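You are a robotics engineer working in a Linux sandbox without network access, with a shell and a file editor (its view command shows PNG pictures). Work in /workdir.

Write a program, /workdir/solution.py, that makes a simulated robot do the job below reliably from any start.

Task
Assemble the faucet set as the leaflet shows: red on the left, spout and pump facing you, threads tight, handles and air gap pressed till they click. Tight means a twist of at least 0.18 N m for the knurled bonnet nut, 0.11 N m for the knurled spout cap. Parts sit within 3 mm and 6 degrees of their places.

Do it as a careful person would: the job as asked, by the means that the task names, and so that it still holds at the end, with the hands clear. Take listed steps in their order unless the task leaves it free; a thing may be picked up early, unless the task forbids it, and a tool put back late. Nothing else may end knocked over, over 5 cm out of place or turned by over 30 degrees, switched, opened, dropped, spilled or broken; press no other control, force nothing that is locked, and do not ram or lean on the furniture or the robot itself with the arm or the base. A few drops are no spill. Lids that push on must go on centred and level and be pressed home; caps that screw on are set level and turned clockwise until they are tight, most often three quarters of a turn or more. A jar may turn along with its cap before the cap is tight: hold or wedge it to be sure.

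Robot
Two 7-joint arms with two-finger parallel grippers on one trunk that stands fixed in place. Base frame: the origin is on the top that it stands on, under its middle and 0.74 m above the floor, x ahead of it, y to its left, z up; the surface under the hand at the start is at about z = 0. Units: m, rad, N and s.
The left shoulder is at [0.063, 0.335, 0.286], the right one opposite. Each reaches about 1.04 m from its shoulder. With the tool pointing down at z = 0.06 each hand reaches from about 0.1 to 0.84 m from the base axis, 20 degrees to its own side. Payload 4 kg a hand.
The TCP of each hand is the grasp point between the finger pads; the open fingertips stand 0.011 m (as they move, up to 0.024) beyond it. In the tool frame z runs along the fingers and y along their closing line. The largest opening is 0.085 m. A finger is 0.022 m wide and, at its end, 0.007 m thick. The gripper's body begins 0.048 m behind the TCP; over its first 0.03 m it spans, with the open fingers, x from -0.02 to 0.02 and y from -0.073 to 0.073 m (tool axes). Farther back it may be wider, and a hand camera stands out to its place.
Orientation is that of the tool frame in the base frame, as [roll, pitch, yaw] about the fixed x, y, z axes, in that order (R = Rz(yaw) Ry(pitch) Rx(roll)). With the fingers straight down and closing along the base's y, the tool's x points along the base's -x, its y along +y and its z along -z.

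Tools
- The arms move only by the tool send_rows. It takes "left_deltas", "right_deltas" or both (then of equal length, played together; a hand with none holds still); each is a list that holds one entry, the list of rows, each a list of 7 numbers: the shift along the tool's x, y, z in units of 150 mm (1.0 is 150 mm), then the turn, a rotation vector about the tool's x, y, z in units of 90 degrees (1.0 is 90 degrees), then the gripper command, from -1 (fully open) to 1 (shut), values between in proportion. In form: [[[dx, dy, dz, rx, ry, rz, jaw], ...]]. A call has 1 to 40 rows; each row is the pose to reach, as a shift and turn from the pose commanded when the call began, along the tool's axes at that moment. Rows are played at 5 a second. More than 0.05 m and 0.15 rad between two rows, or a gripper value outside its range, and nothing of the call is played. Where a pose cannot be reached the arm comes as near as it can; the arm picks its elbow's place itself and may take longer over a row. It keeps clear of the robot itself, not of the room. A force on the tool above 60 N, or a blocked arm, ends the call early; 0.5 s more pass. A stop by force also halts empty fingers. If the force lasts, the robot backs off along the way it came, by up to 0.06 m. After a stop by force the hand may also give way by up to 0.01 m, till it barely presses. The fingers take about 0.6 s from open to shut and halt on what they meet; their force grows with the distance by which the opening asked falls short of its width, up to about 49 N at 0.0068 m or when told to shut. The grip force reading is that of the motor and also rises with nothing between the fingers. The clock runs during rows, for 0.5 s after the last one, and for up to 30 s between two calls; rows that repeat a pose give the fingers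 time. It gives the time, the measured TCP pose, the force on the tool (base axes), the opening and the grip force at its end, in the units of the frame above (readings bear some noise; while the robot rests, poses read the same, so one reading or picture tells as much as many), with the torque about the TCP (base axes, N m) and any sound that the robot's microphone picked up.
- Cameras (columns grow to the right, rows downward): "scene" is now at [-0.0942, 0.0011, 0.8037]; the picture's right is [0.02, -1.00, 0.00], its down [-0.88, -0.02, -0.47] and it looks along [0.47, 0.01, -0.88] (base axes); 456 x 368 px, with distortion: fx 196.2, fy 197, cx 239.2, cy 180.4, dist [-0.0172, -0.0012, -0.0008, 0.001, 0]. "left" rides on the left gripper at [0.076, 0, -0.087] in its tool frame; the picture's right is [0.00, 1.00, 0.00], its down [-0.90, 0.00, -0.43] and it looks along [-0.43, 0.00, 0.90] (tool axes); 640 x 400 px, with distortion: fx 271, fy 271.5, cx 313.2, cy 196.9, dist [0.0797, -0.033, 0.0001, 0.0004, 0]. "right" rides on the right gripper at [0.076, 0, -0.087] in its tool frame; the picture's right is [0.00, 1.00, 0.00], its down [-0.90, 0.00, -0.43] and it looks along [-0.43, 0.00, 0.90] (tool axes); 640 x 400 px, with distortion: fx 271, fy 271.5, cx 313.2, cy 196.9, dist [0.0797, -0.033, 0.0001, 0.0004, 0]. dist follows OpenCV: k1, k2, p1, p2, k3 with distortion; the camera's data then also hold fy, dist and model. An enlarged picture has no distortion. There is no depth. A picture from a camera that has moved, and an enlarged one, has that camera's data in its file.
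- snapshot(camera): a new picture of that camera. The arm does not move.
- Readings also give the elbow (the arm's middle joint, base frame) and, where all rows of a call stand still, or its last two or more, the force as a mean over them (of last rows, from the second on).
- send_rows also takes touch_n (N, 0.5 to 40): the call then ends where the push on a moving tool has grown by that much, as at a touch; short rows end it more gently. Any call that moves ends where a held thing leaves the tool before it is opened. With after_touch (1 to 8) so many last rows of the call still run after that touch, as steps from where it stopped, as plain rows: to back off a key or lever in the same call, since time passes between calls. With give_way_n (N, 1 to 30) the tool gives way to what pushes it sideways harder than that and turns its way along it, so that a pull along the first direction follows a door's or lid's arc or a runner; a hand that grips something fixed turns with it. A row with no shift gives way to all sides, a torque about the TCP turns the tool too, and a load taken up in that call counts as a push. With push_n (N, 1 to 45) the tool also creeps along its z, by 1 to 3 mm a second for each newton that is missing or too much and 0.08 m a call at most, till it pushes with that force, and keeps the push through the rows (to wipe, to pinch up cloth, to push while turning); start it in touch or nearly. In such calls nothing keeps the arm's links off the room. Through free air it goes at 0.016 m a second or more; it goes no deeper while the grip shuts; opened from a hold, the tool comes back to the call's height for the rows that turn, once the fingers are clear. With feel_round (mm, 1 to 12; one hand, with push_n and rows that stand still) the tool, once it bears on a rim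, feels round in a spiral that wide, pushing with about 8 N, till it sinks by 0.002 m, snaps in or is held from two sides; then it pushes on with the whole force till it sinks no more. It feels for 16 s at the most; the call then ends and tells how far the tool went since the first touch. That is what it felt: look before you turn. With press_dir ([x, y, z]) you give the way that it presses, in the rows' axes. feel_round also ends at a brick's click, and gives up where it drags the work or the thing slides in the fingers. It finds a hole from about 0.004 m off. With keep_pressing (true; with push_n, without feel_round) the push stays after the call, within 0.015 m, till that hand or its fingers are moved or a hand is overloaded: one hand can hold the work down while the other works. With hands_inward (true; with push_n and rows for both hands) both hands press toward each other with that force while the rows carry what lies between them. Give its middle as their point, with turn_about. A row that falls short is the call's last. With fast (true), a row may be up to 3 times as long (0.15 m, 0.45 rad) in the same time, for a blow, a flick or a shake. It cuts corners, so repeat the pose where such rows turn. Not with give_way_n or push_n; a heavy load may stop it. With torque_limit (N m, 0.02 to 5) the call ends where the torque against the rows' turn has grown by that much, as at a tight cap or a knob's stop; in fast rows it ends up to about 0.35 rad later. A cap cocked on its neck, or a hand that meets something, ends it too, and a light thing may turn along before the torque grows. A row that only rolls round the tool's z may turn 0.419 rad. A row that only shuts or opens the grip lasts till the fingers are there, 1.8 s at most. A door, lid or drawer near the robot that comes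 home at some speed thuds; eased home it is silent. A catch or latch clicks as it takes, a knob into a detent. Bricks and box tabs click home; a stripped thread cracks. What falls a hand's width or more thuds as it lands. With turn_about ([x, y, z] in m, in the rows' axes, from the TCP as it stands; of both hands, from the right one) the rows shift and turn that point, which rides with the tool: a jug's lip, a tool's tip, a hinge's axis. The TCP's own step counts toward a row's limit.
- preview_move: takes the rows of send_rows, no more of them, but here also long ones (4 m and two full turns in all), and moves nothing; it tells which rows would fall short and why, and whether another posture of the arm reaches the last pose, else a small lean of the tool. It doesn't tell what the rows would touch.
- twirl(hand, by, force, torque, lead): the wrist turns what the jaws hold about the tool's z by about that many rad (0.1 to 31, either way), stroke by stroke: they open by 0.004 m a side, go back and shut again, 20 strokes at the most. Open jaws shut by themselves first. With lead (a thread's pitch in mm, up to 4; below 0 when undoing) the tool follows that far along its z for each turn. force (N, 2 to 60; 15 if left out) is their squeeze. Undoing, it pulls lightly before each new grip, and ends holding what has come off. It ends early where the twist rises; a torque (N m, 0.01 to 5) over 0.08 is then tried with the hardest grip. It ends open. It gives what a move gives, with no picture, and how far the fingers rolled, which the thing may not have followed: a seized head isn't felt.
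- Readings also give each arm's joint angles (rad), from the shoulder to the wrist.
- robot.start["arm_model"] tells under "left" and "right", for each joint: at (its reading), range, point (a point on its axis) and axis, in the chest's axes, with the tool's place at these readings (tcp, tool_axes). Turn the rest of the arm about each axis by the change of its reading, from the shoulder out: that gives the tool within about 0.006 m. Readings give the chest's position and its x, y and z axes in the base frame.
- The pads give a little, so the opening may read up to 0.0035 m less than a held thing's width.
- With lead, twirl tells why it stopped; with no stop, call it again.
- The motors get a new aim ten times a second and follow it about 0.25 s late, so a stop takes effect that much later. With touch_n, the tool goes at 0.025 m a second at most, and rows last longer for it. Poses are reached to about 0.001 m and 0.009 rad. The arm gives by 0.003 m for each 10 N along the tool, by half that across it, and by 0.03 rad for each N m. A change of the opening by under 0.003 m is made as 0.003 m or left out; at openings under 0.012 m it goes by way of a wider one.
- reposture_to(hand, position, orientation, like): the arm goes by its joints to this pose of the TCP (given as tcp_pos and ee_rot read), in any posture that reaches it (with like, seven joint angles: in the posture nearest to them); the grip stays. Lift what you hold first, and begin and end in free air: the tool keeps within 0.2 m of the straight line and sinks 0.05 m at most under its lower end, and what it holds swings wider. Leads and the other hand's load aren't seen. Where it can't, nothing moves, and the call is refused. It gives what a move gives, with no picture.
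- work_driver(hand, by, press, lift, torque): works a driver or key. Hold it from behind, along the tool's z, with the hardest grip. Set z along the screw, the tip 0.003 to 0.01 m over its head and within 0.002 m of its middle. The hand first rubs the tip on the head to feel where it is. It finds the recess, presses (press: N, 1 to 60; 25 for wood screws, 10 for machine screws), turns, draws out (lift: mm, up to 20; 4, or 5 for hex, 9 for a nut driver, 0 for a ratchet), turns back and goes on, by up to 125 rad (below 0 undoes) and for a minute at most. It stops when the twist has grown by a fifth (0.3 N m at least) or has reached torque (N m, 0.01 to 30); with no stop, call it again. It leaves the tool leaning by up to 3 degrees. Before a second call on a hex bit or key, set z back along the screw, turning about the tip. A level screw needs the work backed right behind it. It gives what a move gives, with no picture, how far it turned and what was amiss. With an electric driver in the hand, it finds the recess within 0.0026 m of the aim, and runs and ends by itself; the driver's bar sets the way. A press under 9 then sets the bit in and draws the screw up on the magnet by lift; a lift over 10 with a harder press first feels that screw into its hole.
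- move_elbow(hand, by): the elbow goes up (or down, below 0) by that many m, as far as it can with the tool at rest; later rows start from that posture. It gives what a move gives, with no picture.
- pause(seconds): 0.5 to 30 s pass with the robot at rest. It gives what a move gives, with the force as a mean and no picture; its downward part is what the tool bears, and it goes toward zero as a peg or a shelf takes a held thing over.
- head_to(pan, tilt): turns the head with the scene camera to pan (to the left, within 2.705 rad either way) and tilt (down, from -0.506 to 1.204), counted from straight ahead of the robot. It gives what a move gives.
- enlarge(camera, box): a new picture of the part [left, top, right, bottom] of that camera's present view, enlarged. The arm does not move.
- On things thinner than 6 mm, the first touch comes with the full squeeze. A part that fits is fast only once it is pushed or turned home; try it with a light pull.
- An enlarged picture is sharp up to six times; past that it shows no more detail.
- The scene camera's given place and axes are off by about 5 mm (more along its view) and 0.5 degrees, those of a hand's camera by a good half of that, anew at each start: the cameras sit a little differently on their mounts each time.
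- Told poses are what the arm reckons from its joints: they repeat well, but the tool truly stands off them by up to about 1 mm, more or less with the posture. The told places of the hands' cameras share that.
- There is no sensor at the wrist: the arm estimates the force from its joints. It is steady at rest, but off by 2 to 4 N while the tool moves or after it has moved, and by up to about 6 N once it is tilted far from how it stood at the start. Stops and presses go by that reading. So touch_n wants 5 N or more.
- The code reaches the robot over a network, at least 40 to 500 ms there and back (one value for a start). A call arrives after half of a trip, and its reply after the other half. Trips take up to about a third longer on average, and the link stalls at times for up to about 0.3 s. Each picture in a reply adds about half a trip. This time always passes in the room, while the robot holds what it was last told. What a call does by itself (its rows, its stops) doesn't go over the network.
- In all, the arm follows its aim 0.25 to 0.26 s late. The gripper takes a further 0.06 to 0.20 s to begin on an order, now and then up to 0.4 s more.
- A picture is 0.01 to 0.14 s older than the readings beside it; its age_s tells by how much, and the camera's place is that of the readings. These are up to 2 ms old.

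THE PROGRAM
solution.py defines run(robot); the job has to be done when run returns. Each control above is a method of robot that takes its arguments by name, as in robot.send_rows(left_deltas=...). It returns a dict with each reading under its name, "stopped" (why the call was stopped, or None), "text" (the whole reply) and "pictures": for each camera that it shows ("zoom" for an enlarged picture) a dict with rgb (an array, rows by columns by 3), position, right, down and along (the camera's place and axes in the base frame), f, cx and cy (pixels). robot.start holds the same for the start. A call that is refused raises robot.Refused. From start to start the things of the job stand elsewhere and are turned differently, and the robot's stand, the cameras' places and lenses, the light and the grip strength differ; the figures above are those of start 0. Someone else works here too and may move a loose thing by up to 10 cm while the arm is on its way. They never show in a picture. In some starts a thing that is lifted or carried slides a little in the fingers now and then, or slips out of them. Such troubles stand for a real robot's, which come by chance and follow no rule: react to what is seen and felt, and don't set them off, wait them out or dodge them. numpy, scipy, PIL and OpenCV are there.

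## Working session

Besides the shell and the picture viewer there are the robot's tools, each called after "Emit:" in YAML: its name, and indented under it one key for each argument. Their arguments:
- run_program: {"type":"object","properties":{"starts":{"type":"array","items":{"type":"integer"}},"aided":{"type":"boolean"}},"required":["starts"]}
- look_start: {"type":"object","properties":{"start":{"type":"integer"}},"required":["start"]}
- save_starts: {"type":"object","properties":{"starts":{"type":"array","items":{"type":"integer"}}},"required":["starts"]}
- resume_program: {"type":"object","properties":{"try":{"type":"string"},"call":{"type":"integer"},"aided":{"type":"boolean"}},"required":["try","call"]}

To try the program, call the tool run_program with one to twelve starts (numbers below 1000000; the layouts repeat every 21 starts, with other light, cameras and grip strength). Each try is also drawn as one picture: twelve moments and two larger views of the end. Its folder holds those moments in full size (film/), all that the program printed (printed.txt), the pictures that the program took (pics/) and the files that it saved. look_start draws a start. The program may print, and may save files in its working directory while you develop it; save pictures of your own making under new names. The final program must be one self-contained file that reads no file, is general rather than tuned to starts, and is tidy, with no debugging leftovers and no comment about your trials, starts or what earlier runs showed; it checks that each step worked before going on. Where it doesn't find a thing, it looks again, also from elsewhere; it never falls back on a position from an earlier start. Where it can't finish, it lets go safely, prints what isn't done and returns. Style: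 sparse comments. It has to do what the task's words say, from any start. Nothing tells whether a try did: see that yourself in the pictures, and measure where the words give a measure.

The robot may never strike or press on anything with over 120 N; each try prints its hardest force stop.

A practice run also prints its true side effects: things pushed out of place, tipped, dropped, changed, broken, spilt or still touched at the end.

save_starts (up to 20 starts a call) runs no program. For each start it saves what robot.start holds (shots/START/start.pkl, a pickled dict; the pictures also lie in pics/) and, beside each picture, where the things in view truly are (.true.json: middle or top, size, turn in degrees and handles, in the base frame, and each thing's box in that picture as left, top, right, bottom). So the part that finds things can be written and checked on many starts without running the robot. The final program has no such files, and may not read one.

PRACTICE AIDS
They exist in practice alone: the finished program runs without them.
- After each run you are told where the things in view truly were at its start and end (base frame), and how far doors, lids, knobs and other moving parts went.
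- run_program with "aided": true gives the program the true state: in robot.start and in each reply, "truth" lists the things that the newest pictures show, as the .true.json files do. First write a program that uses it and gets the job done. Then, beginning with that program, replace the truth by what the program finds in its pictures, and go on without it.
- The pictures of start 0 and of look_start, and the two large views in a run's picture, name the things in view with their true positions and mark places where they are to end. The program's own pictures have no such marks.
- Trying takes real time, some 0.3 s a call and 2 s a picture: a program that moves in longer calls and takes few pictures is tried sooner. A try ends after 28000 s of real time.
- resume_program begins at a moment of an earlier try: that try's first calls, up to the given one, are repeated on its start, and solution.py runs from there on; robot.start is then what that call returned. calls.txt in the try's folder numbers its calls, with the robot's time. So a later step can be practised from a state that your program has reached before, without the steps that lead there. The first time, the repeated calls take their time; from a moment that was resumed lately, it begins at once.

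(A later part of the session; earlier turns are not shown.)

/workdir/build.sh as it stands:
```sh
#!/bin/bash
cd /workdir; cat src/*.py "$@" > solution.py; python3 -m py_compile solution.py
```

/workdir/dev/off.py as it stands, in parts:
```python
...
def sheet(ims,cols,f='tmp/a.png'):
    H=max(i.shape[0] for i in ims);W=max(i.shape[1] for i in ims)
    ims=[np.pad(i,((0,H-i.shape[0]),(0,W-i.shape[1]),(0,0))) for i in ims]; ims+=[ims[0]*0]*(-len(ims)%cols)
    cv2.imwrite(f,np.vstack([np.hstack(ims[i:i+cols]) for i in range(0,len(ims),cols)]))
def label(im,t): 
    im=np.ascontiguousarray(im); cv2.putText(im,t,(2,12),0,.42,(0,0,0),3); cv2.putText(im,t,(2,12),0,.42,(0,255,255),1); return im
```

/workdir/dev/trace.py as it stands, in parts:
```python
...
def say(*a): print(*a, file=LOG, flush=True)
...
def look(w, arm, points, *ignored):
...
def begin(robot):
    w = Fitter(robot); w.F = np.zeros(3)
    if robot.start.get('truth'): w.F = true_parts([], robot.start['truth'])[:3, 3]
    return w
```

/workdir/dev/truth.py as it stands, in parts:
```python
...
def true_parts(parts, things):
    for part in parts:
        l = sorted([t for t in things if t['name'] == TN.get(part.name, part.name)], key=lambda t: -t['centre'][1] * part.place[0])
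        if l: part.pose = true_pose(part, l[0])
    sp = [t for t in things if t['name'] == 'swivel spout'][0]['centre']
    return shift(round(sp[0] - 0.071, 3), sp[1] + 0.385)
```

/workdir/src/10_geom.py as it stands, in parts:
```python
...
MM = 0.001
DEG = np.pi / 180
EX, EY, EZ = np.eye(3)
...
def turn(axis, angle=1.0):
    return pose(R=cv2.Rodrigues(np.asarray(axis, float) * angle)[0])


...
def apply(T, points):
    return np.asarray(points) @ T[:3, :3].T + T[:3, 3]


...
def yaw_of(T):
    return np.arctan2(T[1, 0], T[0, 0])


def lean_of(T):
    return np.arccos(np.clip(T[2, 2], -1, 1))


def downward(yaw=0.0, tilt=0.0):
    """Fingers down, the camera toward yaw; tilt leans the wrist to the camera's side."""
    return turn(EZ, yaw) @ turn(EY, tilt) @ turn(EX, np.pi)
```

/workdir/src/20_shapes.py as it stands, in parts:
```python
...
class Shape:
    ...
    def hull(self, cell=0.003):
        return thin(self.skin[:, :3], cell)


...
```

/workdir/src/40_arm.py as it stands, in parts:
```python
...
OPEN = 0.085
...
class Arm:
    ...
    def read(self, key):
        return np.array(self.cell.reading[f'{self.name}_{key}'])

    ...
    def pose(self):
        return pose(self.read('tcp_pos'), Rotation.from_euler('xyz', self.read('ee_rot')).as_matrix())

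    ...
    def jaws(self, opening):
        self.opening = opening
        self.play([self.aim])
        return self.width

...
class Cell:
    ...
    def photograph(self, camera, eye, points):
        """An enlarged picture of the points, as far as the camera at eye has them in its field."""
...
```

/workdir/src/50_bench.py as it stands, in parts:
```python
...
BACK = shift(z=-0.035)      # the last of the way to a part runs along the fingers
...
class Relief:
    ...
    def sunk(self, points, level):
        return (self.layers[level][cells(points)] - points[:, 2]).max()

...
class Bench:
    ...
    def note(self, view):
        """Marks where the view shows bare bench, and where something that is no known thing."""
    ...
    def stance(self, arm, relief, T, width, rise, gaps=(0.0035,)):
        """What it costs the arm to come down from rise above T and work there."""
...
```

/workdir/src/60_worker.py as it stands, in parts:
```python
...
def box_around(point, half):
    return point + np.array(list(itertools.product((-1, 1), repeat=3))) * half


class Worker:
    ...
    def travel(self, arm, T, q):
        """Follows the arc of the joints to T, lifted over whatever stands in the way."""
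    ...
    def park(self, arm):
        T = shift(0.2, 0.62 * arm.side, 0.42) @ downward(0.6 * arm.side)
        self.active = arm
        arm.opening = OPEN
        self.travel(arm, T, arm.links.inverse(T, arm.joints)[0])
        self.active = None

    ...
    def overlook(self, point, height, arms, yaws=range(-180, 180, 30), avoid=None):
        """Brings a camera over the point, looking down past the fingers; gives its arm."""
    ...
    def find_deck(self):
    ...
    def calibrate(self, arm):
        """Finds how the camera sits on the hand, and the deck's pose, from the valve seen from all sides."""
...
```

```bash
cd /workdir && cat src/70_fitter.py dev/t4.py dev/trace.py dev/truth.py dev/off.py
```

```text
# ---------------------------------------------------------------- the job

class Fitter(Worker):
    def approach(self, part):
        """Brings a hand over the part and looks, until a plan fits what it sees."""
        move, refusals = None, 0
        for _ in range(6):
            before, move = move, self.bench.plan(part, move)
            if move is None:
                middle = apply(part.pose, part.shape.hull()).mean(0) * [1, 1, 0]
                self.spot(self.overlook(middle, 0.3, self.arms, avoid=self.active and self.active.pose[:3, 3]), part, 0.14)
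                continue
            arm = move.arm
            if before and before.arm is arm and np.all(np.less(gap(arm.aim, move.take.hover), (0.03, 0.6))):
                return move
            arm.opening = OPEN
            self.travel(arm, move.take.hover, move.take.posture)
            self.spot(arm, part, 0.13)
        raise Trouble('there is no way to take it')

    def fetch(self, part):
        move = self.approach(part)
        arm, take, grip = move.arm, move.take, move.grip
        hold, seen = inv(part.pose) @ take.tool, part.pose
        rise = max(apply(part.pose, part.shape.hull())[:, 2].max() - take.tool[2, 3], 0)
        arm.go(shift(z=min(rise + 0.02, 0.06)) @ take.tool @ BACK, step=0.03)
        self.spot(arm, part, 0.03)
        middle = part.shape.hull().mean(0)
        if gap(seen @ pose(middle), part.pose @ pose(middle))[0] > 0.006 or self.active is not arm:
            raise Trouble('it has been moved')
        tool = part.pose @ hold
        if not part.order and lean_of(part.pose) < 0.05:
            tool = pose(part.pose[:3, 3] - seen[:3, 3]) @ take.tool
        arm.jaws(take.opening)
        if not (arm.feel(tool @ BACK, 0.005, 9) and arm.feel(tool, 0.004, 9)):
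            raise Trouble('the fingers met something on the way down')
        if abs(arm.jaws(0) - grip.width) > 0.0045:
            raise Trouble('the fingers did not get it')
        arm.load, arm.held = part, inv(arm.pose) @ part.pose
        across = inv(grip.tool)[:3, 3] @ EY - arm.held[1, 3]
        arm.held = shift(y=across) @ arm.held
        arm.go(shift(z=0.004) @ arm.aim, step=0.004)
        if take.slide.any() and not arm.feel(pose(take.slide) @ arm.aim, 0.004, 12):
            raise Trouble('it is caught under the deck')
        arm.go(shift(z=0.035) @ arm.aim, step=0.012)
        self.sight_load(arm)
        return move

    def carry(self, arm, goals, rise):
        """Takes the load over the best of the goals; gives that goal and the stance there."""
        put = self.bench.put(arm, self.bench.relief(arm.load), inv(arm.held), arm.width, goals, rise)
        if put.cost == np.inf:
            raise Trouble('it cannot be put there as it sits in the fingers')
        goal = put.tool @ arm.held
        hover = shift(z=put.hover[2, 3] - put.tool[2, 3]) @ put.tool
        q = arm.links.inverse(hover, put.posture, 1.0)[0]
        self.travel(arm, *((put.hover, put.posture) if q is None else (hover, q)))
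        return goal, put

    def release(self, arm, opening):
        part, arm.load = arm.load, None
        if part:
            part.pose = arm.pose @ arm.held
        arm.jaws(opening)
        arm.line(arm.aim @ BACK, step=0.012)
        arm.line(shift(z=0.07) @ arm.aim, step=0.025)

    def lay_down(self, arm):
        part = arm.load
        goals = [(price, T @ S) for price, T in self.bench.layings(part, self.bench.relief(part))
                 for S in (part.twins if lean_of(T) > 0.3 else part.twins[:1])]
        goal, put = self.carry(arm, goals, 0.08)
        arm.go(shift(z=0.015) @ put.tool, step=0.02)
        arm.feel(shift(z=-0.004) @ put.tool, 0.002, 6)
        self.release(arm, put.opening)

    def seat(self, arm, part):
        bench = self.bench
        goal, put = self.carry(arm, bench.seatings(part, bench.relief(part), arm.deck), part.entry * MM + 0.07)
        self.sight_load(arm)
        deck = self.sight_place(arm, part)[1]
        goal, place = deck @ inv(arm.deck) @ goal, bench.place(part, deck)
        tool = goal @ inv(arm.held)

        def standing():
            return (arm.pose @ arm.held)[2, 3] - place[2, 3]

        above = shift(z=place[2, 3] - goal[2, 3] + part.entry * MM + 0.006) @ tool
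        arm.go(shift(z=0.02) @ above, step=0.025)
        arm.go(above, step=0.008)
        wanted = goal[2, 3] - place[2, 3]
        arm.feel(shift(z=-0.003 if wanted < MM else 0) @ tool, 0.0025, 6)
        self.log('touch', arm, part, standing())
        wanted = max(wanted, part.stands_off * MM) + 0.002
        if standing() > wanted:
            arm.push(15, feel_round=3)
            self.log('felt', arm, part, standing())
        clicks = self.cell.clicks
        arm.push(30 if part.clicks else 10)
        self.log('pushed', arm, part, standing())
        self.sight_load(arm)
        self.log('seen', arm, part, standing())
        if standing() > wanted:
            arm.line(above, step=0.01)
            raise Trouble('it does not go on')
        self.release(arm, put.opening)
        part.fitted = True

    def take_in_place(self, part, grips, turns=(0.0,), arms=None):
        """Takes the fitted part with a grip that has room for these turns about its axis."""
        bench, options = self.bench, []
        relief = bench.relief(part)
        for arm, grip, S in itertools.product(arms or self.arms, grips, part.twins):
            T = arm.deck @ inv(bench.pose) @ part.pose @ S @ grip.tool
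            stances = [bench.stance(arm, relief, about(part.pose[:3, 3], turn(EZ, a)) @ T, grip.width, 0.1, (0.005,))
                       for a in turns]
            cost = max(stance.cost for stance in stances) + grip.cost + (arm is not self.active)
            if cost < np.inf:
                options.append((cost + 0.2 * np.abs(stances[0].posture - arm.joints).sum(), arm, stances[0]))
        if not options:
            raise Trouble('there is no room to take hold of it')
        _, arm, stance = min(options, key=lambda option: option[0])
        arm.opening = stance.opening
        self.travel(arm, stance.hover, stance.posture)
        tool = self.sight_place(arm, part)[1] @ inv(arm.deck) @ stance.tool
        arm.go(shift(z=0.01) @ tool @ BACK, step=0.025)
        return arm, tool

    def tighten(self, part):
        grip = min(part.grips, key=lambda grip: grip.cost)
        part.pose = shift(z=part.pose[2, 3]) @ shift(z=-self.bench.place(part)[2, 3]) @ self.bench.place(part)
        grip = dataclasses.replace(grip, tool=shift(z=0.002) @ grip.tool)
        arm, tool = self.take_in_place(part, [grip], (0, 1.0, -1.0))
        if not arm.feel(tool, 0.004, 9):
            raise Trouble('the fingers met something on the way down')
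        for _ in range(4):
            arm.call('twirl', hand=arm.name, by=30, force=20, torque=part.torque, lead=1.5)
            self.log('twirl', arm, part, arm.pose[2, 3] - tool[2, 3])
            if 'rose to the torque' in self.cell.reading['text']:
                break
        else:
            raise Trouble('it does not get tight')
        part.pose = self.bench.place(part)
        self.release(arm, grip.width + 0.012)

    def press(self, part):
        top = part.shape.hull()[:, 2].max()
        tips = Grip(shift(z=top + 0.002) @ downward() @ shift(z=-tip_reach(0)), -0.01, 0, True)
        arm, tool = self.take_in_place(part, [tips])
        clicks = self.cell.clicks
        arm.feel(shift(z=-0.01) @ tool, 0.003, 7)
        arm.push(45)
        self.log('pressed', arm, part, arm.pose[2, 3] - tool[2, 3])
        arm.line(shift(z=0.09) @ arm.aim, step=0.025)
        if self.cell.clicks == clicks:
            raise Trouble('it did not click')

    def swivel(self, part):
        angle = wrap(yaw_of(self.bench.place(part)) - yaw_of(part.pose))
        grips = [grip for grip in part.grips if grip.seats and grip.cost < 0.5]
        arm, tool = self.take_in_place(part, grips, np.linspace(0, angle, 4))
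        if not arm.feel(tool, 0.004, 9):
            raise Trouble('the fingers met something on the way down')
        width = arm.jaws(0)
        axis = (tool @ inv(grips[0].tool))[:3, 3] if False else self.bench.place(part, arm.deck)[:3, 3]
        arm.play([about(axis, turn(EZ, a)) @ tool for a in np.linspace(0, angle, int(abs(angle) / 0.08) + 2)])
        arm.push(10)
        part.pose = self.bench.place(part)
        self.release(arm, width + 0.01)

    def install(self, part):
        clicks = self.cell.clicks
        while not part.fitted:
            move = self.fetch(part)
            if move.seats:
                self.seat(move.arm, part)
            else:
                self.lay_down(move.arm)
        if part.torque:
            self.tighten(part)
        if part.clicks and self.cell.clicks == clicks:
            self.press(part)
        if part.order == 1 and abs(wrap(yaw_of(self.bench.place(part)) - yaw_of(part.pose))) > 3 * DEG:
            self.swivel(part)
        self.log('done', self.active, part, 0)
        part.pose = self.bench.place(part)

    def recover(self, part):
        arm = self.active
        if arm.load and arm.width > 0.003:
            self.lay_down(arm)
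        else:
            lost, arm.load = arm.load, None
            self.release(arm, min(arm.width + 0.01, OPEN))
            if lost:
                self.seek(part, arm.pose[:3, 3])

    def work(self):
        for arm in self.arms:
            self.park(arm)
        self.find_deck()
        self.survey()
        for part in self.bench.parts:
            for _ in range(4):
                try:
                    self.install(part)
                    break
                except Trouble as trouble:
                    print(f'{part.name}: {trouble}')
                    self.recover(part)
            else:
                return
        self.park(self.active)


_id = Worker.identify
def identify(w, views, parts, fallen=False):
    _id(w, views, parts, fallen)
    if len(views) < 4: return
    ref = catalogue(); true_parts(ref, w.cell.robot.start['truth'])
    for p, r in zip(w.bench.parts, ref):
        if 'nut' in p.name and p.pose is not None or p.name == 'soap pump' or r.pose is None: continue
        if p.pose is None or np.linalg.norm(p.pose[:3, 3] - r.pose[:3, 3]) > 0.008: say('WRONG', p.name, p.pose is None); p.pose = r.pose
Worker.identify = identify
_fetch = Fitter.fetch; DONE = set()
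def fetch(w, part):
    m = _fetch(w, part); a = m.arm
    if BOOTH and 'cold' not in part.name and part.name not in DONE:
        DONE.add(part.name); b = w.arms[a.side > 0]
        mid = (part.shape.skin[:, :3].min(0) + part.shape.skin[:, :3].max(0)) / 2; C = np.array([0.42, 0.1 * a.side, 0.36]); r = np.abs(part.shape.hull() - mid).max()
        opts = [pose(C) @ turn(EZ, y) @ pose(-mid) @ inv(a.held) for y in ((0, np.pi) if part.order in (1, 2) else np.arange(0, 6.28, 0.1))]
        opts = [(s + (0 if part.order in (1, 2) else 20 * abs(T[1, 1])), T, q) for T in opts for q, s in [a.links.inverse(T, a.joints)] if q is not None]
        _, T, q = min(opts, key=lambda o: o[0]); w.travel(a, T, q); w.sight_load(a)
        for el in (0, 35):
            d = np.array([0, a.side * np.cos(el * DEG), np.sin(el * DEG)])
            T = pose(C - d * (0.2 + r)) @ downward(a.side * np.pi / 2, -(90 + el) * DEG - 15 * DEG) @ pose(-b.camera[:3, 3])
            q = b.links.inverse(T, b.joints)[0]
            if q is None or el and part.order in (1, 2): continue
            try: b.jump(T, q)
            except Exception as e: say('booth', e); continue
            booth(w, b, box_around(C, (r, 0, np.abs(part.shape.hull() - mid)[:, 2].max())))
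        T = shift(0.2, 0.62 * b.side, 0.42) @ downward(0.6 * b.side); b.jump(T, b.links.inverse(T, b.joints)[0])
    return m
def booth(w, b, pts): w.look(b, pts)
Fitter.fetch = fetch
def run(robot):
    global BOOTH
    w = begin(robot); BOOTH = abs(w.F[1]) < 0.01
    try: w.work()
    finally: print('real', time.time() - T0, 'sim', w.cell.reading['time_s'], [p.name for p in w.bench.parts if not p.fitted])
import time, pickle
np.set_printoptions(precision=1, suppress=True, linewidth=200)
LOG = open('log.txt', 'w'); T0 = time.time()
def say(*a): print(*a, file=LOG, flush=True)
def extra(d):
    return ' | '.join(l[:170] for l in d['text'].split('\n') if not l.startswith(('time_s', 'left_', 'right_', 'chest', 'head pan', 'left joints', 'right joints', 'stops so far')))
_call = Cell.call
def call(s, name, **kw):
    s.n = getattr(s, 'n', 0) + 1
    d = _call(s, name, **kw); e = extra(d)
    if name == 'enlarge': s.last = d['pictures']['zoom']
    elif e and name not in ('snapshot', 'head_to'): say('    >', s.n, name, e[:330].replace('the force on the tool changed by as much as was asked', 'touch'))
    elif name == 'reposture_to': say('    >', s.n, name)
    return d
Cell.call = call
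def truth_of(w, part, T=None):
    T = part.pose if T is None else T
    l = [t for t in w.cell.reading.get('truth') or [] if t['name'] == TN.get(part.name, part.name)]
    if not l or T is None: return None, ''
    P = part.shape.skin[:, :3]; c = apply(T, (P.min(0) + P.max(0)) / 2)
    t = min(l, key=lambda t: np.linalg.norm(c - t['centre']))
    return t, 'err%s lean %.0f/%s' % ((c - t['centre']) / MM, lean_of(T) / DEG, t['tilt'])
_look = Worker.look
def look(w, arm, points, *ignored):
    v = _look(w, arm, points, *ignored); c = w.cell
    import sys; why = sys._getframe(1).f_code.co_name
    n = 'v%04d_%s' % (c.n, why); p = dict(c.last)
    cv2.imwrite(n + '.jpg', p.pop('rgb')[:, :, ::-1], [cv2.IMWRITE_JPEG_QUALITY, 98, cv2.IMWRITE_JPEG_SAMPLING_FACTOR, cv2.IMWRITE_JPEG_SAMPLING_FACTOR_444])
    p.update(cam=arm.name, tool=arm.pose, width=arm.width, truth=c.reading.get('truth'), deck=w.bench.pose, armdeck=arm.deck, eye=v.eye, wood=c.wood[arm.name],
             parts={q.name: (q.pose, q.fitted) for q in w.bench.parts}, job=getattr(w, 'job', None), load=arm.load and arm.load.name, held=arm.held)
    pickle.dump(p, open(n + '.pk', 'wb'))
    return v
Worker.look = look
def traced(cls, name, after=None):
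    f = getattr(cls, name)
    def g(w, *a, **k):
        r = f(w, *a, **k); say(w.cell.n, 't%.0f' % w.cell.reading['time_s'], name, after(w, r, *a) if after else ''); return r
    setattr(cls, name, g)
def tilt(T): return np.arccos(-T[2, 2]) / DEG
_like = likeness; LAST = [None]
def likeness(*a): LAST[0] = _like(*a); return LAST[0]
def lk(): return 'like %.2f %.2f %.2f' % LAST[0]
traced(Worker, 'find_deck', lambda w, r: (w.bench.pose[:3, 3] / MM, round(yaw_of(w.bench.pose) / DEG, 2), lk()))
traced(Worker, 'calibrate', lambda w, r, a: '%s %s %.2f mount %s %s %s' % (a.name, a.deck[:3, 3] / MM, yaw_of(a.deck) / DEG, w.cell.mounts[a.name][:3, 3] / MM, rotvec(w.cell.mounts[a.name]) / DEG * 10, lk()))
traced(Worker, 'spot', lambda w, r, a, p, m: '%s %s %s' % (m, lk(), truth_of(w, p)[1]))
traced(Worker, 'seek', lambda w, r, p, *a: '%s %s %s' % (p.name, p.pose[:3, 3] / MM, truth_of(w, p)[1]))
traced(Worker, 'sight_place', lambda w, r, a, p: 'shift %s' % ((w.bench.place(p, r[1]) - w.bench.place(p, a.deck))[:3, 3] / MM))
traced(Fitter, 'approach', lambda w, m, p: '%s w%.0f tilt %.0f/%.0f cost %.1f %.1f %.1f seats %s at %s' % (m.arm.name, m.grip.width / MM, tilt(m.take.tool), tilt(m.put.tool), m.grip.cost, m.take.cost, m.put.cost, m.seats, m.take.tool[:3, 3] / MM))
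traced(Fitter, 'lay_down')
_sl = Worker.sight_load
def sight_load(w, a):
    h = a.held; _sl(w, a); D = a.held @ inv(h)
    say(w.cell.n, 'load w%.1f moved %s %s' % (a.width / MM, D[:3, 3] / MM, rotvec(D) / DEG), lk(), truth_of(w, a.load)[1])
Worker.sight_load = sight_load
def log(w, tag, a, part, x):
    t = truth_of(w, part, w.bench.place(part))[0]
    say(w.cell.n, 't%.0f' % w.cell.reading['time_s'], tag, '%.1f' % (x / MM), 'F', a.read('wrist_force'), t and ((np.array(t['centre']) - w.F) / MM, t['yaw'], t['tilt'], t['foot_top_z']))
Fitter.log = log
_inst = Fitter.install
def install(w, part):
    w.job = part.name; say('=====', part.name, 'real %.0f' % (time.time() - T0)); _inst(w, part)
Fitter.install = install
_rec = Fitter.recover
def recover(w, part):
    import sys; say('!!!!!', w.cell.n, part.name, sys.exc_info()[1]); _rec(w, part)
Fitter.recover = recover
def begin(robot):
    w = Fitter(robot); w.F = np.zeros(3)
    if robot.start.get('truth'): w.F = true_parts([], robot.start['truth'])[:3, 3]
    return w
TN = {'spout': 'swivel spout', 'spout cap': 'knurled spout cap', 'hot handle': 'hot faucet handle', 'cold handle': 'cold faucet handle', 'pump collar': 'soap pump collar', 'hot bonnet nut': 'knurled bonnet nut', 'cold bonnet nut': 'knurled bonnet nut'}
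def true_pose(part, t):
    P = part.shape.skin[:, :3]; mid = (P.min(0) + P.max(0)) / 2; yaw = t['yaw'] * DEG
    if part.name == 'spout': R = turn(EZ, yaw - np.pi / 2) @ turn(EY, t['tilt'] * DEG)
    elif part.name == 'soap pump': R = turn(EZ, yaw - np.pi / 2) if t['tilt'] < 45 else turn(EZ, yaw + np.pi) @ turn(EY, 7.5 * DEG) @ turn(EX, -np.pi / 2)
    else: R = turn(EZ, yaw)
    return pose(t['centre']) @ R @ pose(-mid)
def true_parts(parts, things):
    for part in parts:
        l = sorted([t for t in things if t['name'] == TN.get(part.name, part.name)], key=lambda t: -t['centre'][1] * part.place[0])
        if l: part.pose = true_pose(part, l[0])
    sp = [t for t in things if t['name'] == 'swivel spout'][0]['centre']
    return shift(round(sp[0] - 0.071, 3), sp[1] + 0.385)
"""offline helpers"""
import glob,pickle,time,sys,os
for _f in sorted(glob.glob('/workdir/src/*.py')): exec(compile(open(_f).read(),_f,'exec'))
np.set_printoptions(precision=2,suppress=True,linewidth=200)
def pic(n):
    p=pickle.load(open(n+'.pk','rb')); p['rgb']=cv2.imread(n+('.png' if os.path.exists(n+'.png') else '.jpg'))[:,:,::-1].copy(); return p
def draw(view,rgb,items,k=1,crop=None):
    im=cv2.resize(rgb[:,:,::-1],None,fx=k,fy=k,interpolation=cv2.INTER_CUBIC) if k!=1 else rgb[:,:,::-1].copy()
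    allp=[]
    for it in items:
        sh,T=it[:2]; col=it[2] if len(it)>2 else (255,0,255)
        P,N=view.edges(sh,T,view.depths([(sh,T)]))
        uv=(view.project(P)[0]+.5)*k; allp.append(uv)
        for u,v in uv.astype(int): cv2.circle(im,(u,v),0 if k<2 else 1,col,-1)
    if crop and len(np.vstack(allp)):
        uv=np.vstack(allp); c=(uv.min(0)+uv.max(0))/2; h=max(uv.max(0)-uv.min(0))*.6+4
        im=cv2.resize(cv2.getRectSubPix(im,(int(2*h),int(2*h)),tuple(map(float,c))),(crop,crop),interpolation=cv2.INTER_AREA)
    return im
def sheet(ims,cols,f='tmp/a.png'):
    H=max(i.shape[0] for i in ims);W=max(i.shape[1] for i in ims)
    ims=[np.pad(i,((0,H-i.shape[0]),(0,W-i.shape[1]),(0,0))) for i in ims]; ims+=[ims[0]*0]*(-len(ims)%cols)
    cv2.imwrite(f,np.vstack([np.hstack(ims[i:i+cols]) for i in range(0,len(ims),cols)]))
def label(im,t): 
    im=np.ascontiguousarray(im); cv2.putText(im,t,(2,12),0,.42,(0,0,0),3); cv2.putText(im,t,(2,12),0,.42,(0,255,255),1); return im
```

```bash
cd /workdir && sed -n 150,260p runs/009_start1/log.txt | cut -c1-260; ls runs/009_start1 | head -150 | tr '\n' ' '
```

```text
272 t890 pushed 8.4 F [-0.1 -2.6  8.9] (array([  0.,   0., 186.]), 121.0, 0, [0.174, 0.198])
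273 load w36.7 moved [ 0.3 -0.   0.3] [0.  0.1 0. ] like 0.80 1.00 1.00 err[-1.2  0.1 -0.8] lean 0/0
273 t890 seen 8.0 F [-0.1 -2.6  8.9] (array([  0.,   0., 186.]), 121.0, 0, [0.174, 0.198])
278 t898 sight_place shift [-0.6 -0.3  0. ]
    > 281 twirl fingers rolled: 15.533 | strokes: 6
281 t971 twirl -8.7 F [ 0.9  0.7 -0.6] (array([  0.,   0., 182.]), -49.0, 0, [0.17, 0.194])
    > 282 twirl fingers rolled: 2.513 | strokes: 3 | stopped: the twist at the wrist rose to the torque asked for
282 t998 twirl -9.0 F [-1.1  0.6 -0.7] (array([  0.,   0., 181.]), 135.0, 0, [0.169, 0.193])
285 t1003 done 0.0 F [-1.2  0.1 -1.4] (array([  0.,   0., 181.]), 135.0, 0, [0.169, 0.193])
===== hot handle real 1460
    > 287 reposture_to
    > 289 reposture_to
290 t1020 spot 0.13 like 0.59 0.85 1.00 err[ 1.7  0.1 -0.4] lean 0/0
    > 293 reposture_to
294 t1035 spot 0.13 like 0.53 0.95 1.00 err[ 0.8 -0.4 -0.5] lean 0/0
296 t1042 spot 0.13 like 0.56 0.95 1.00 err[ 2.8 -0.4 -0.5] lean 0/0
296 t1042 approach left w58 tilt 0/0 cost 1.5 0.0 0.0 seats True at [507.  199.5  68.3]
298 t1044 spot 0.03 like 0.57 0.88 1.00 err[ 2.4 -0.8 -0.6] lean 1/0
305 load w58.1 moved [-1.1 -0.2  3.7] [ 0.3  0.2 -0.1] like 0.68 0.90 0.99 err[ 2.6  0.4 -4. ] lean 1/0
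307 load w58.1 moved [-0.7 -0.1  0.9] [0.  0.4 0. ] like 0.81 0.95 0.99 err[ 2.1 -0.1 -5. ] lean 0/0
booth it found no way there; nothing moved
booth it found no way there; nothing moved
    > 310 reposture_to
    > 312 reposture_to
313 load w58.1 moved [-0.9 -0.2  1.4] [ 0.1  0.3 -0.1] like 0.85 0.94 0.99 err[ 1.1 -0.4 -5.7] lean 0/0
314 t1071 sight_place shift [-0.1 -1.2  0. ]
317 t1082 touch -3.4 F [-3.3 -0.3  0.3] (array([  0., 100., 142.]), -180.0, 1, [0.107, 0.176])
    > 318 send_rows heard: snap
318 t1085 pushed -17.4 F [-5.5  1.6 20.9] (array([  0., 100., 139.]), -180.0, 1, [0.105, 0.172])
319 load w57.6 moved [-1.2 -0.1 -3.1] [ 0.2 -1.1  0. ] like 0.62 0.48 0.92 err[  1.4  -0.  -14.6] lean 1/1
319 t1085 seen -14.2 F [-5.5  1.6 20.9] (array([  0., 100., 139.]), -180.0, 1, [0.105, 0.172])
322 t1091 done 0.0 F [-1.  -0.3 -0.1] (array([  0., 100., 139.]), -180.0, 0, [0.105, 0.172])
===== cold handle real 1581
324 t1094 spot 0.13 like 0.60 0.85 1.00 err[ 2.  -0.1 -0.4] lean 0/0
324 t1094 approach left w49 tilt 0/0 cost 0.0 0.3 2.5 seats True at [470.  -67.1  29.2]
326 t1097 spot 0.03 like 0.65 0.83 1.00 err[ 2.7 -0.3 -0.5] lean 1/0
333 load w48.8 moved [ 1.  -0.2  3.6] [-0.2 -1.1 -0.1] like 0.65 0.63 0.98 err[ 3.5 -0.5 -2.8] lean 3/1
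    > 335 reposture_to
336 load w48.8 moved [-1.7 -0.3  0.4] [-0.2  0.3 -0.2] like 0.69 0.69 0.98 err[ 0.1 -1.7 -3.5] lean 0/2
337 t1120 sight_place shift [-0.7 -2.4 -0. ]
340 t1131 touch -1.0 F [-2.1 -1.4  2.5] (array([   0., -100.,  141.]), 0.0, 1, [0.107, 0.176])
    > 341 send_rows heard: snap
341 t1134 pushed -3.7 F [-6.1  5.  30.1] (array([   0., -100.,  139.]), 0.0, 1, [0.105, 0.173])
342 load w48.8 moved [-0.9 -0.   1.5] [-0.2  1.1  0.2] like 0.75 0.72 0.97 err[ 2.  -0.4 -5.6] lean 0/1
342 t1134 seen -5.2 F [-6.1  5.  30.1] (array([   0., -100.,  139.]), 0.0, 1, [0.105, 0.173])
345 t1140 done 0.0 F [-1.  -0.7 -0.1] (array([   0., -100.,  139.]), 0.0, 0, [0.105, 0.172])
===== air gap cap real 1677
    > 347 reposture_to
348 t1150 spot 0.13 like 0.63 0.87 1.00 err[ 1.5  2.3 -0.1] lean 0/0
350 t1155 spot 0.13 like 0.68 0.88 1.00 err[ 3.3 -0.2 -0.2] lean 0/0
350 t1155 approach left w35 tilt 30/30 cost 0.4 0.3 2.7 seats True at [582.5 403.5  28.4]
352 t1158 spot 0.03 like 0.69 0.84 1.00 err[ 6.  -2.1 -0.3] lean 0/0
359 load w34.8 moved [-0.6 -0.  -0.3] [ 0.  -2.7  0. ] like 0.65 0.71 0.98 err[ 4.9 -2.6  0.9] lean 3/0
361 load w34.8 moved [-0.3  0.1  1.8] [-0.  -2.4 -0. ] like 0.86 0.80 0.98 err[0.9 2.8 0.3] lean 2/3
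booth it found no way there; nothing moved
booth it found no way there; nothing moved
    > 364 reposture_to
    > 366 reposture_to
367 load w34.8 moved [-0.5 -0.1  0.1] [-0.   0.4  0.1] like 0.77 0.78 0.98 err[-2.  -2.2  0.8] lean 0/6
368 t1192 sight_place shift [-0.7 -3.  -0.1]
    > 371 send_rows stopped in row 6 (left hand): touch; the commanded pose now lies on the row's line, as far along as the tool got
371 t1198 touch 14.8 F [-2.8 -0.9  0.6] (array([   3., -177.,  126.]), 57.0, 6, [0.115, 0.138])
    > 372 send_rows the left tool went since the first touch: [0.0015, 0.0005, -0.0047] | stopped in row 10 (left hand): it sank and bears again, or is held from two sides; the commanded pose is now the measured one
372 t1208 felt 10.0 F [-2.2  0.9  0.5] (array([   3., -177.,  122.]), 58.0, 23, [0.104, 0.14])
373 t1211 pushed 6.7 F [-6.  10.8 28.3] (array([   5., -176.,  121.]), 56.0, 30, [0.102, 0.141])
374 load w34.8 moved [ 0.7 -0.   1.9] [0.  3.6 0. ] like 0.56 0.67 0.91 err[-1.1 -1.8 -5.2] lean 2/30
374 t1211 seen 3.9 F [-6.  10.8 28.3] (array([   5., -176.,  121.]), 56.0, 30, [0.101, 0.141])
379 t1220 sight_place shift [-0.6 -0.3  0. ]
    > 381 send_rows stopped in row 9 (left hand): touch; the commanded pose now lies on the row's line, as far along as the tool got
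382 t1228 pressed 4.0 F [-5.8  6.9 45.9] (array([   3., -178.,  122.]), 57.0, 22, [0.104, 0.139])
!!!!! 383 air gap cap it did not click
===== air gap cap real 1828
388 t1237 sight_place shift [-0.3 -1.4  0. ]
    > 390 send_rows stopped in row 6 (left hand): touch; the commanded pose now lies on the row's line, as far along as the tool got
391 t1244 pressed 2.7 F [-6.5 14.6 45.1] (array([   3., -178.,  122.]), 58.0, 23, [0.104, 0.139])
!!!!! 392 air gap cap it did not click
===== air gap cap real 1849
397 t1253 sight_place shift [-0.6 -1.1  0. ]
    > 399 send_rows stopped in row 7 (left hand): touch; the commanded pose now lies on the row's line, as far along as the tool got
400 t1261 pressed 2.2 F [-0.7  8.7 43. ] (array([   6., -178.,  121.]), 63.0, 32, [0.101, 0.141])
!!!!! 401 air gap cap it did not click
===== air gap cap real 1872
406 t1270 sight_place shift [-0.5 -1.   0. ]
    > 408 send_rows stopped in row 6 (left hand): touch; the commanded pose now lies on the row's line, as far along as the tool got
409 t1277 pressed 5.6 F [-4.8 10.6 45.9] (array([   5., -178.,  121.]), 62.0, 28, [0.102, 0.14])
!!!!! 410 air gap cap it did not click
calls.txt film film.png log.txt pics printed.txt solution.py v0011_calibrate.jpg v0011_calibrate.pk v0013_calibrate.jpg v0013_calibrate.pk v0015_calibrate.jpg v0015_calibrate.pk v0017_calibrate.jpg v0017_calibrate.pk v0019_calibrate.jpg v0019_calibrate.pk v0022_survey.jpg v0022_survey.pk v0024_survey.jpg v0024_survey.pk v0028_calibrate.jpg v0028_calibrate.pk v0031_calibrate.jpg v0031_calibrate.pk v0033_calibrate.jpg v0033_calibrate.pk v0035_calibrate.jpg v0035_calibrate.pk v0037_calibrate.jpg v0037_calibrate.pk v0040_survey.jpg v0040_survey.pk v0043_survey.jpg v0043_survey.pk v0048_spot.jpg v0048_spot.pk v0050_spot.jpg v0050_spot.pk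 v0057_sight_load.jpg v0057_sight_load.pk v0060_sight_load.jpg v0060_sight_load.pk v0066_sight_load.jpg v0066_sight_load.pk v0067_sight_place.jpg v0067_sight_place.pk v0072_sight_load.jpg v0072_sight_load.pk v0077_spot.jpg v0077_spot.pk v0079_spot.jpg v0079_spot.pk v0086_sight_load.jpg v0086_sight_load.pk v0088_sight_load.jpg v0088_sight_load.pk v0089_sight_place.jpg v0089_sight_place.pk v0094_sight_load.jpg v0094_sight_load.pk v0103_spot.jpg v0103_spot.pk v0105_spot.jpg v0105_spot.pk v0112_sight_load.jpg v0112_sight_load.pk v0116_sight_load.jpg v0116_sight_load.pk v0120_sight_load.jpg v0120_sight_load.pk v0121_sight_place.jpg v0121_sight_place.pk v0127_sight_load.jpg v0127_sight_load.pk v0135_spot.jpg v0135_spot.pk v0137_spot.jpg v0137_spot.pk v0144_sight_load.jpg v0144_sight_load.pk v0147_sight_load.jpg v0147_sight_load.pk v0152_sight_load.jpg v0152_sight_load.pk v0153_sight_place.jpg v0153_sight_place.pk v0158_sight_load.jpg v0158_sight_load.pk v0163_sight_place.jpg v0163_sight_place.pk v0174_spot.jpg v0174_spot.pk v0176_spot.jpg v0176_spot.pk v0179_seek.jpg v0179_seek.pk v0188_spot.jpg v0188_spot.pk v0190_spot.jpg v0190_spot.pk v0197_sight_load.jpg v0197_sight_load.pk v0201_sight_load.jpg v0201_sight_load.pk v0202_sight_place.jpg v0202_sight_place.pk v0207_sight_load.jpg v0207_sight_load.pk v0215_sight_place.jpg v0215_sight_place.pk v0225_spot.jpg v0225_spot.pk v0227_spot.jpg v0227_spot.pk v0234_sight_load.jpg v0234_sight_load.pk v0236_sight_load.jpg v0236_sight_load.pk v0240_sight_load.jpg v0240_sight_load.pk v0241_sight_place.jpg v0241_sight_place.pk v0246_sight_load.jpg v0246_sight_load.pk v0251_spot.jpg v0251_spot.pk v0253_spot.jpg v0253_spot.pk v0260_sight_load.jpg v0260_sight_load.pk v0262_sight_load.jpg v0262_sight_load.pk v0267_sight_load.jpg v0267_sight_load.pk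 v0268_sight_place.jpg v0268_sight_place.pk v0273_sight_load.jpg v0273_sight_load.pk v0278_sight_place.jpg v0278_sight_place.pk v0290_spot.jpg v0290_spot.pk v0294_spot.jpg v0294_spot.pk v0296_spot.jpg v0296_spot.pk v0298_spot.jpg v0298_spot.pk v0305_sight_load.jpg 
```

View /workdir/start0/pics/000_scene.png

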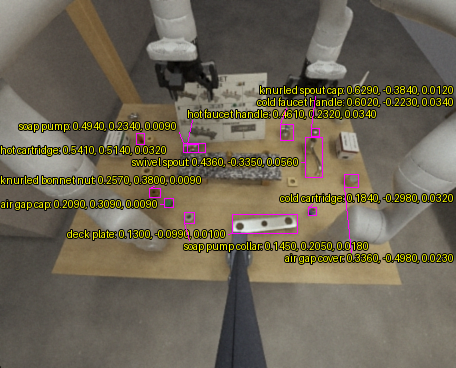

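```bash
cd /workdir && ls runs/009_start1/*.jpg | tail -28 | tr '\n' ' '; cat > tmp/s1.py <<'E'
exec(open('dev/off.py').read())
ims=[]
for n in sys.argv[2:]:
    f=glob.glob(sys.argv[1]+'/v%04d*.jpg'%int(n))[0]
    im=cv2.imread(f); ims.append(label(im,os.path.basename(f)))
sheet(ims,2)
E
OMP_NUM_THREADS=1 python3 tmp/s1.py runs/009_start1 352 359 367 368 374 379
```

```text
runs/009_start1/v0278_sight_place.jpg runs/009_start1/v0290_spot.jpg runs/009_start1/v0294_spot.jpg runs/009_start1/v0296_spot.jpg runs/009_start1/v0298_spot.jpg runs/009_start1/v0305_sight_load.jpg runs/009_start1/v0307_sight_load.jpg runs/009_start1/v0313_sight_load.jpg runs/009_start1/v0314_sight_place.jpg runs/009_start1/v0319_sight_load.jpg runs/009_start1/v0324_spot.jpg runs/009_start1/v0326_spot.jpg runs/009_start1/v0333_sight_load.jpg runs/009_start1/v0336_sight_load.jpg runs/009_start1/v0337_sight_place.jpg runs/009_start1/v0342_sight_load.jpg runs/009_start1/v0348_spot.jpg runs/009_start1/v0350_spot.jpg runs/009_start1/v0352_spot.jpg runs/009_start1/v0359_sight_load.jpg runs/009_start1/v0361_sight_load.jpg runs/009_start1/v0367_sight_load.jpg runs/009_start1/v0368_sight_place.jpg runs/009_start1/v0374_sight_load.jpg runs/009_start1/v0379_sight_place.jpg runs/009_start1/v0388_sight_place.jpg runs/009_start1/v0397_sight_place.jpg runs/009_start1/v0406_sight_place.jpg 
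```

View /workdir/tmp/a.png

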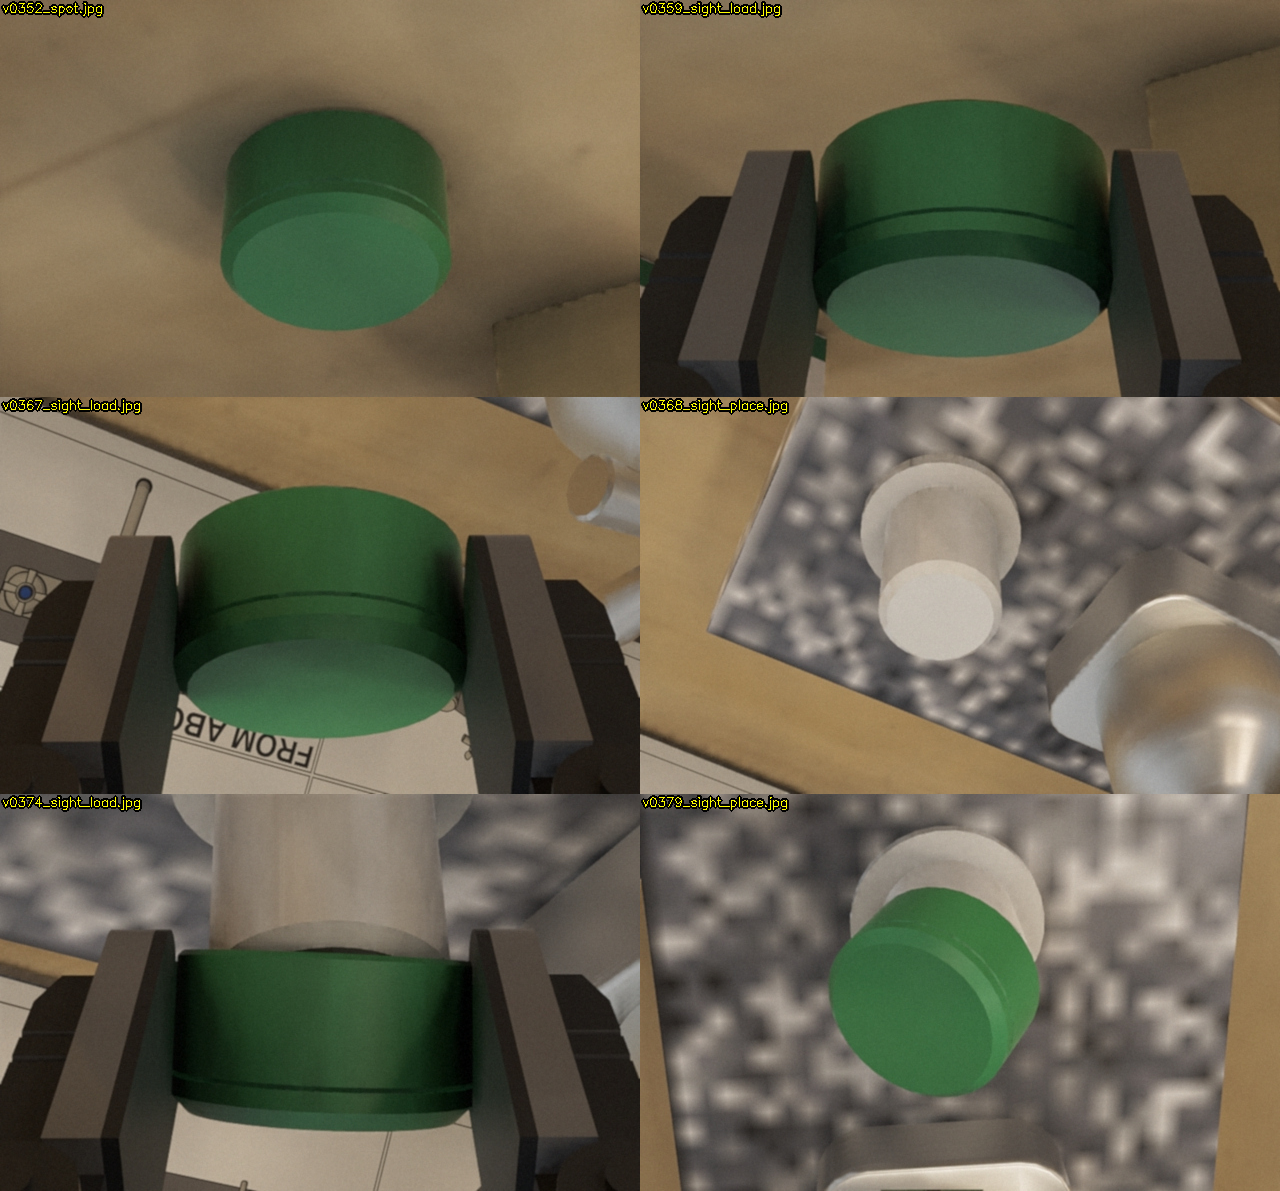

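```bash
cd /workdir && cat > dev/t5.py <<'E'
def shot(w, arm, name, pts):
    v = w.cell.photograph(arm.name, arm.pose @ arm.camera, pts); p = dict(w.cell.last); n = 'b_' + name.replace(' ', '_')
    cv2.imwrite(n + '.png', p.pop('rgb')[:, :, ::-1])
    p.update(cam=arm.name, tool=arm.pose, width=arm.width, truth=w.cell.reading.get('truth'), deck=w.bench.pose, armdeck=arm.deck, eye=v.eye, wood=w.cell.wood[arm.name], parts={q.name: (q.pose, q.fitted) for q in w.bench.parts})
    pickle.dump(p, open(n + '.pk', 'wb'))
def side(w, name, C, d, yaws, half, part=None, tiles=(), el=0):
    relief = w.bench.relief(); opts = []
    for arm, yaw in itertools.product(w.arms, yaws):
        u = turn(EZ, yaw)[:3, 0]; eye = C + (u * np.cos(el) + EZ * np.sin(el)) * d; eye[2] = max(eye[2], 0.04)
        for tl in (50, 58):
            T = pose(eye) @ downward(yaw, tl * DEG - el) @ pose(-arm.camera[:3, 3])
            s = w.bench.stance(arm, relief, T, 0.08, 0.16)
            line = np.linspace(eye, C, 30)[:22]
            if s.cost < 6 and relief.sunk(line - EZ * min(half[2], C[2] - 0.002), 2) < 0: opts.append((s.cost + (arm is not w.active) * 0.5, arm, s, yaw))
    if not opts: say('no view', name); return None
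    _, arm, s, yaw = min(opts, key=lambda o: o[0])
    try:
        w.travel(arm, s.hover, s.posture); arm.line(s.tool @ BACK, s.tool, step=0.03)
        R = turn(EZ, yaw)
        shot(w, arm, name, C + apply(R, box_around(np.zeros(3), half)))
        for i, (y, z) in enumerate(tiles): shot(w, arm, name + '_t%d' % i, C + apply(R, box_around(np.array([0, y, z]), 0.005)))
        arm.line(s.tool @ BACK, s.hover, step=0.03)
    except Exception as e: say('fail', name, repr(e))
    say('ok', name, arm.name, yaw / DEG); return yaw
def run(robot):
    w = begin(robot); b = w.bench
    for a in w.arms: w.park(a)
    w.find_deck(); views = []
    for arm in w.arms:
        w.calibrate(arm)
        for y in (0.15, 0.43):
            point = apply(b.pose, (0, y * arm.side, 0))
            w.overlook(point, 0.47, [arm], [90 * arm.side + d for d in (0, -10, 10)])
            views.append(w.look(arm, box_around(point, (0.27, 0.17, 0))))
        for o in (0.01, 0.035, 0.06, OPEN):
            arm.jaws(o); shot(w, arm, 'fingers_%s_%d' % (arm.name, o / MM), apply(arm.pose, box_around(np.zeros(3), (0.012, o / 2 + 0.015, 0.02))))
    true_parts(b.parts, robot.start['truth'])
    for v in views: b.note(v)
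    ring = np.arange(0, 360, 15) * DEG; K = int(open('/dev/null').read() or 0)
    if abs(w.F[1]) < 0.01:
        for nm, y, z, hz in (('socketL', 100, 104, 18), ('post', 0, 135, 48), ('socketR', -100, 104, 18), ('gap', -178, 102, 20)):
            C = w.F + (0, y * MM, z * MM)
            for k, yaws in enumerate((np.array([150, 165, 180, 195, 210]) * DEG, np.array([60, 75, 105, 120, -60, -75, -105, -120]) * DEG)):
                side(w, '%s%d' % (nm, k), C, 0.19, yaws, (0.01, 0.025, hz * MM), tiles=[(0, 0.028), (0, 0), (0, -0.03)] if nm == 'post' else (), el=(0, 0.2)[k])
    for p in sorted([p for p in b.parts if p.pose is not None], key=lambda p: -p.pose[1, 3]):
        P = apply(p.pose, p.shape.hull()); C = (P.min(0) + P.max(0)) / 2; h = np.ptp(P, axis=0) / 2; r = np.hypot(*h[:2]) if p.order in (1, 2) else h[0]
        if p.order in (1, 2):
            y0 = yaw_of(p.pose) + np.pi / 2
            tiles = [(y, z) for y in np.arange(-r + 0.03, r, 0.055) for z in ((-0.02, 0.02) if p.order == 1 else (0,))]
            if lean_of(p.pose) > 1: side(w, p.name + ' top', C, 0.2, ring, (r, r, 0.01), el=1.4); side(w, p.name + ' lying', C, 0.2, ring, (r, r, 0.01)); continue
            side(w, p.name, C, 0.22, [y0, y0 + np.pi], (0.01, r, h[2]), tiles=tiles) is None and side(w, p.name, C, 0.22, [y0 + a + b for a in (0, np.pi) for b in (-0.4, -0.2, 0, 0.2, 0.4)], (0.01, r, h[2]), tiles=tiles, el=0.25)
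            side(w, p.name + ' top', C, 0.22, ring, (r, r, 0.01), el=1.4)
        else:
            side(w, p.name, C, 0.19, ring, (0.005, r, h[2]), tiles=[(0, 0.015), (0, -0.015)] if h[2] > 0.02 else ())
            side(w, p.name + ' top', C, 0.17, ring, (r, r, h[2]), el=1.2)
    print('real', time.time() - T0)
E
sed -i "s/; K = int(open('\/dev\/null').read() or 0)//" dev/t5.py
./build.sh dev/truth.py dev/trace.py dev/t5.py && echo ok
```

```text
ok
```

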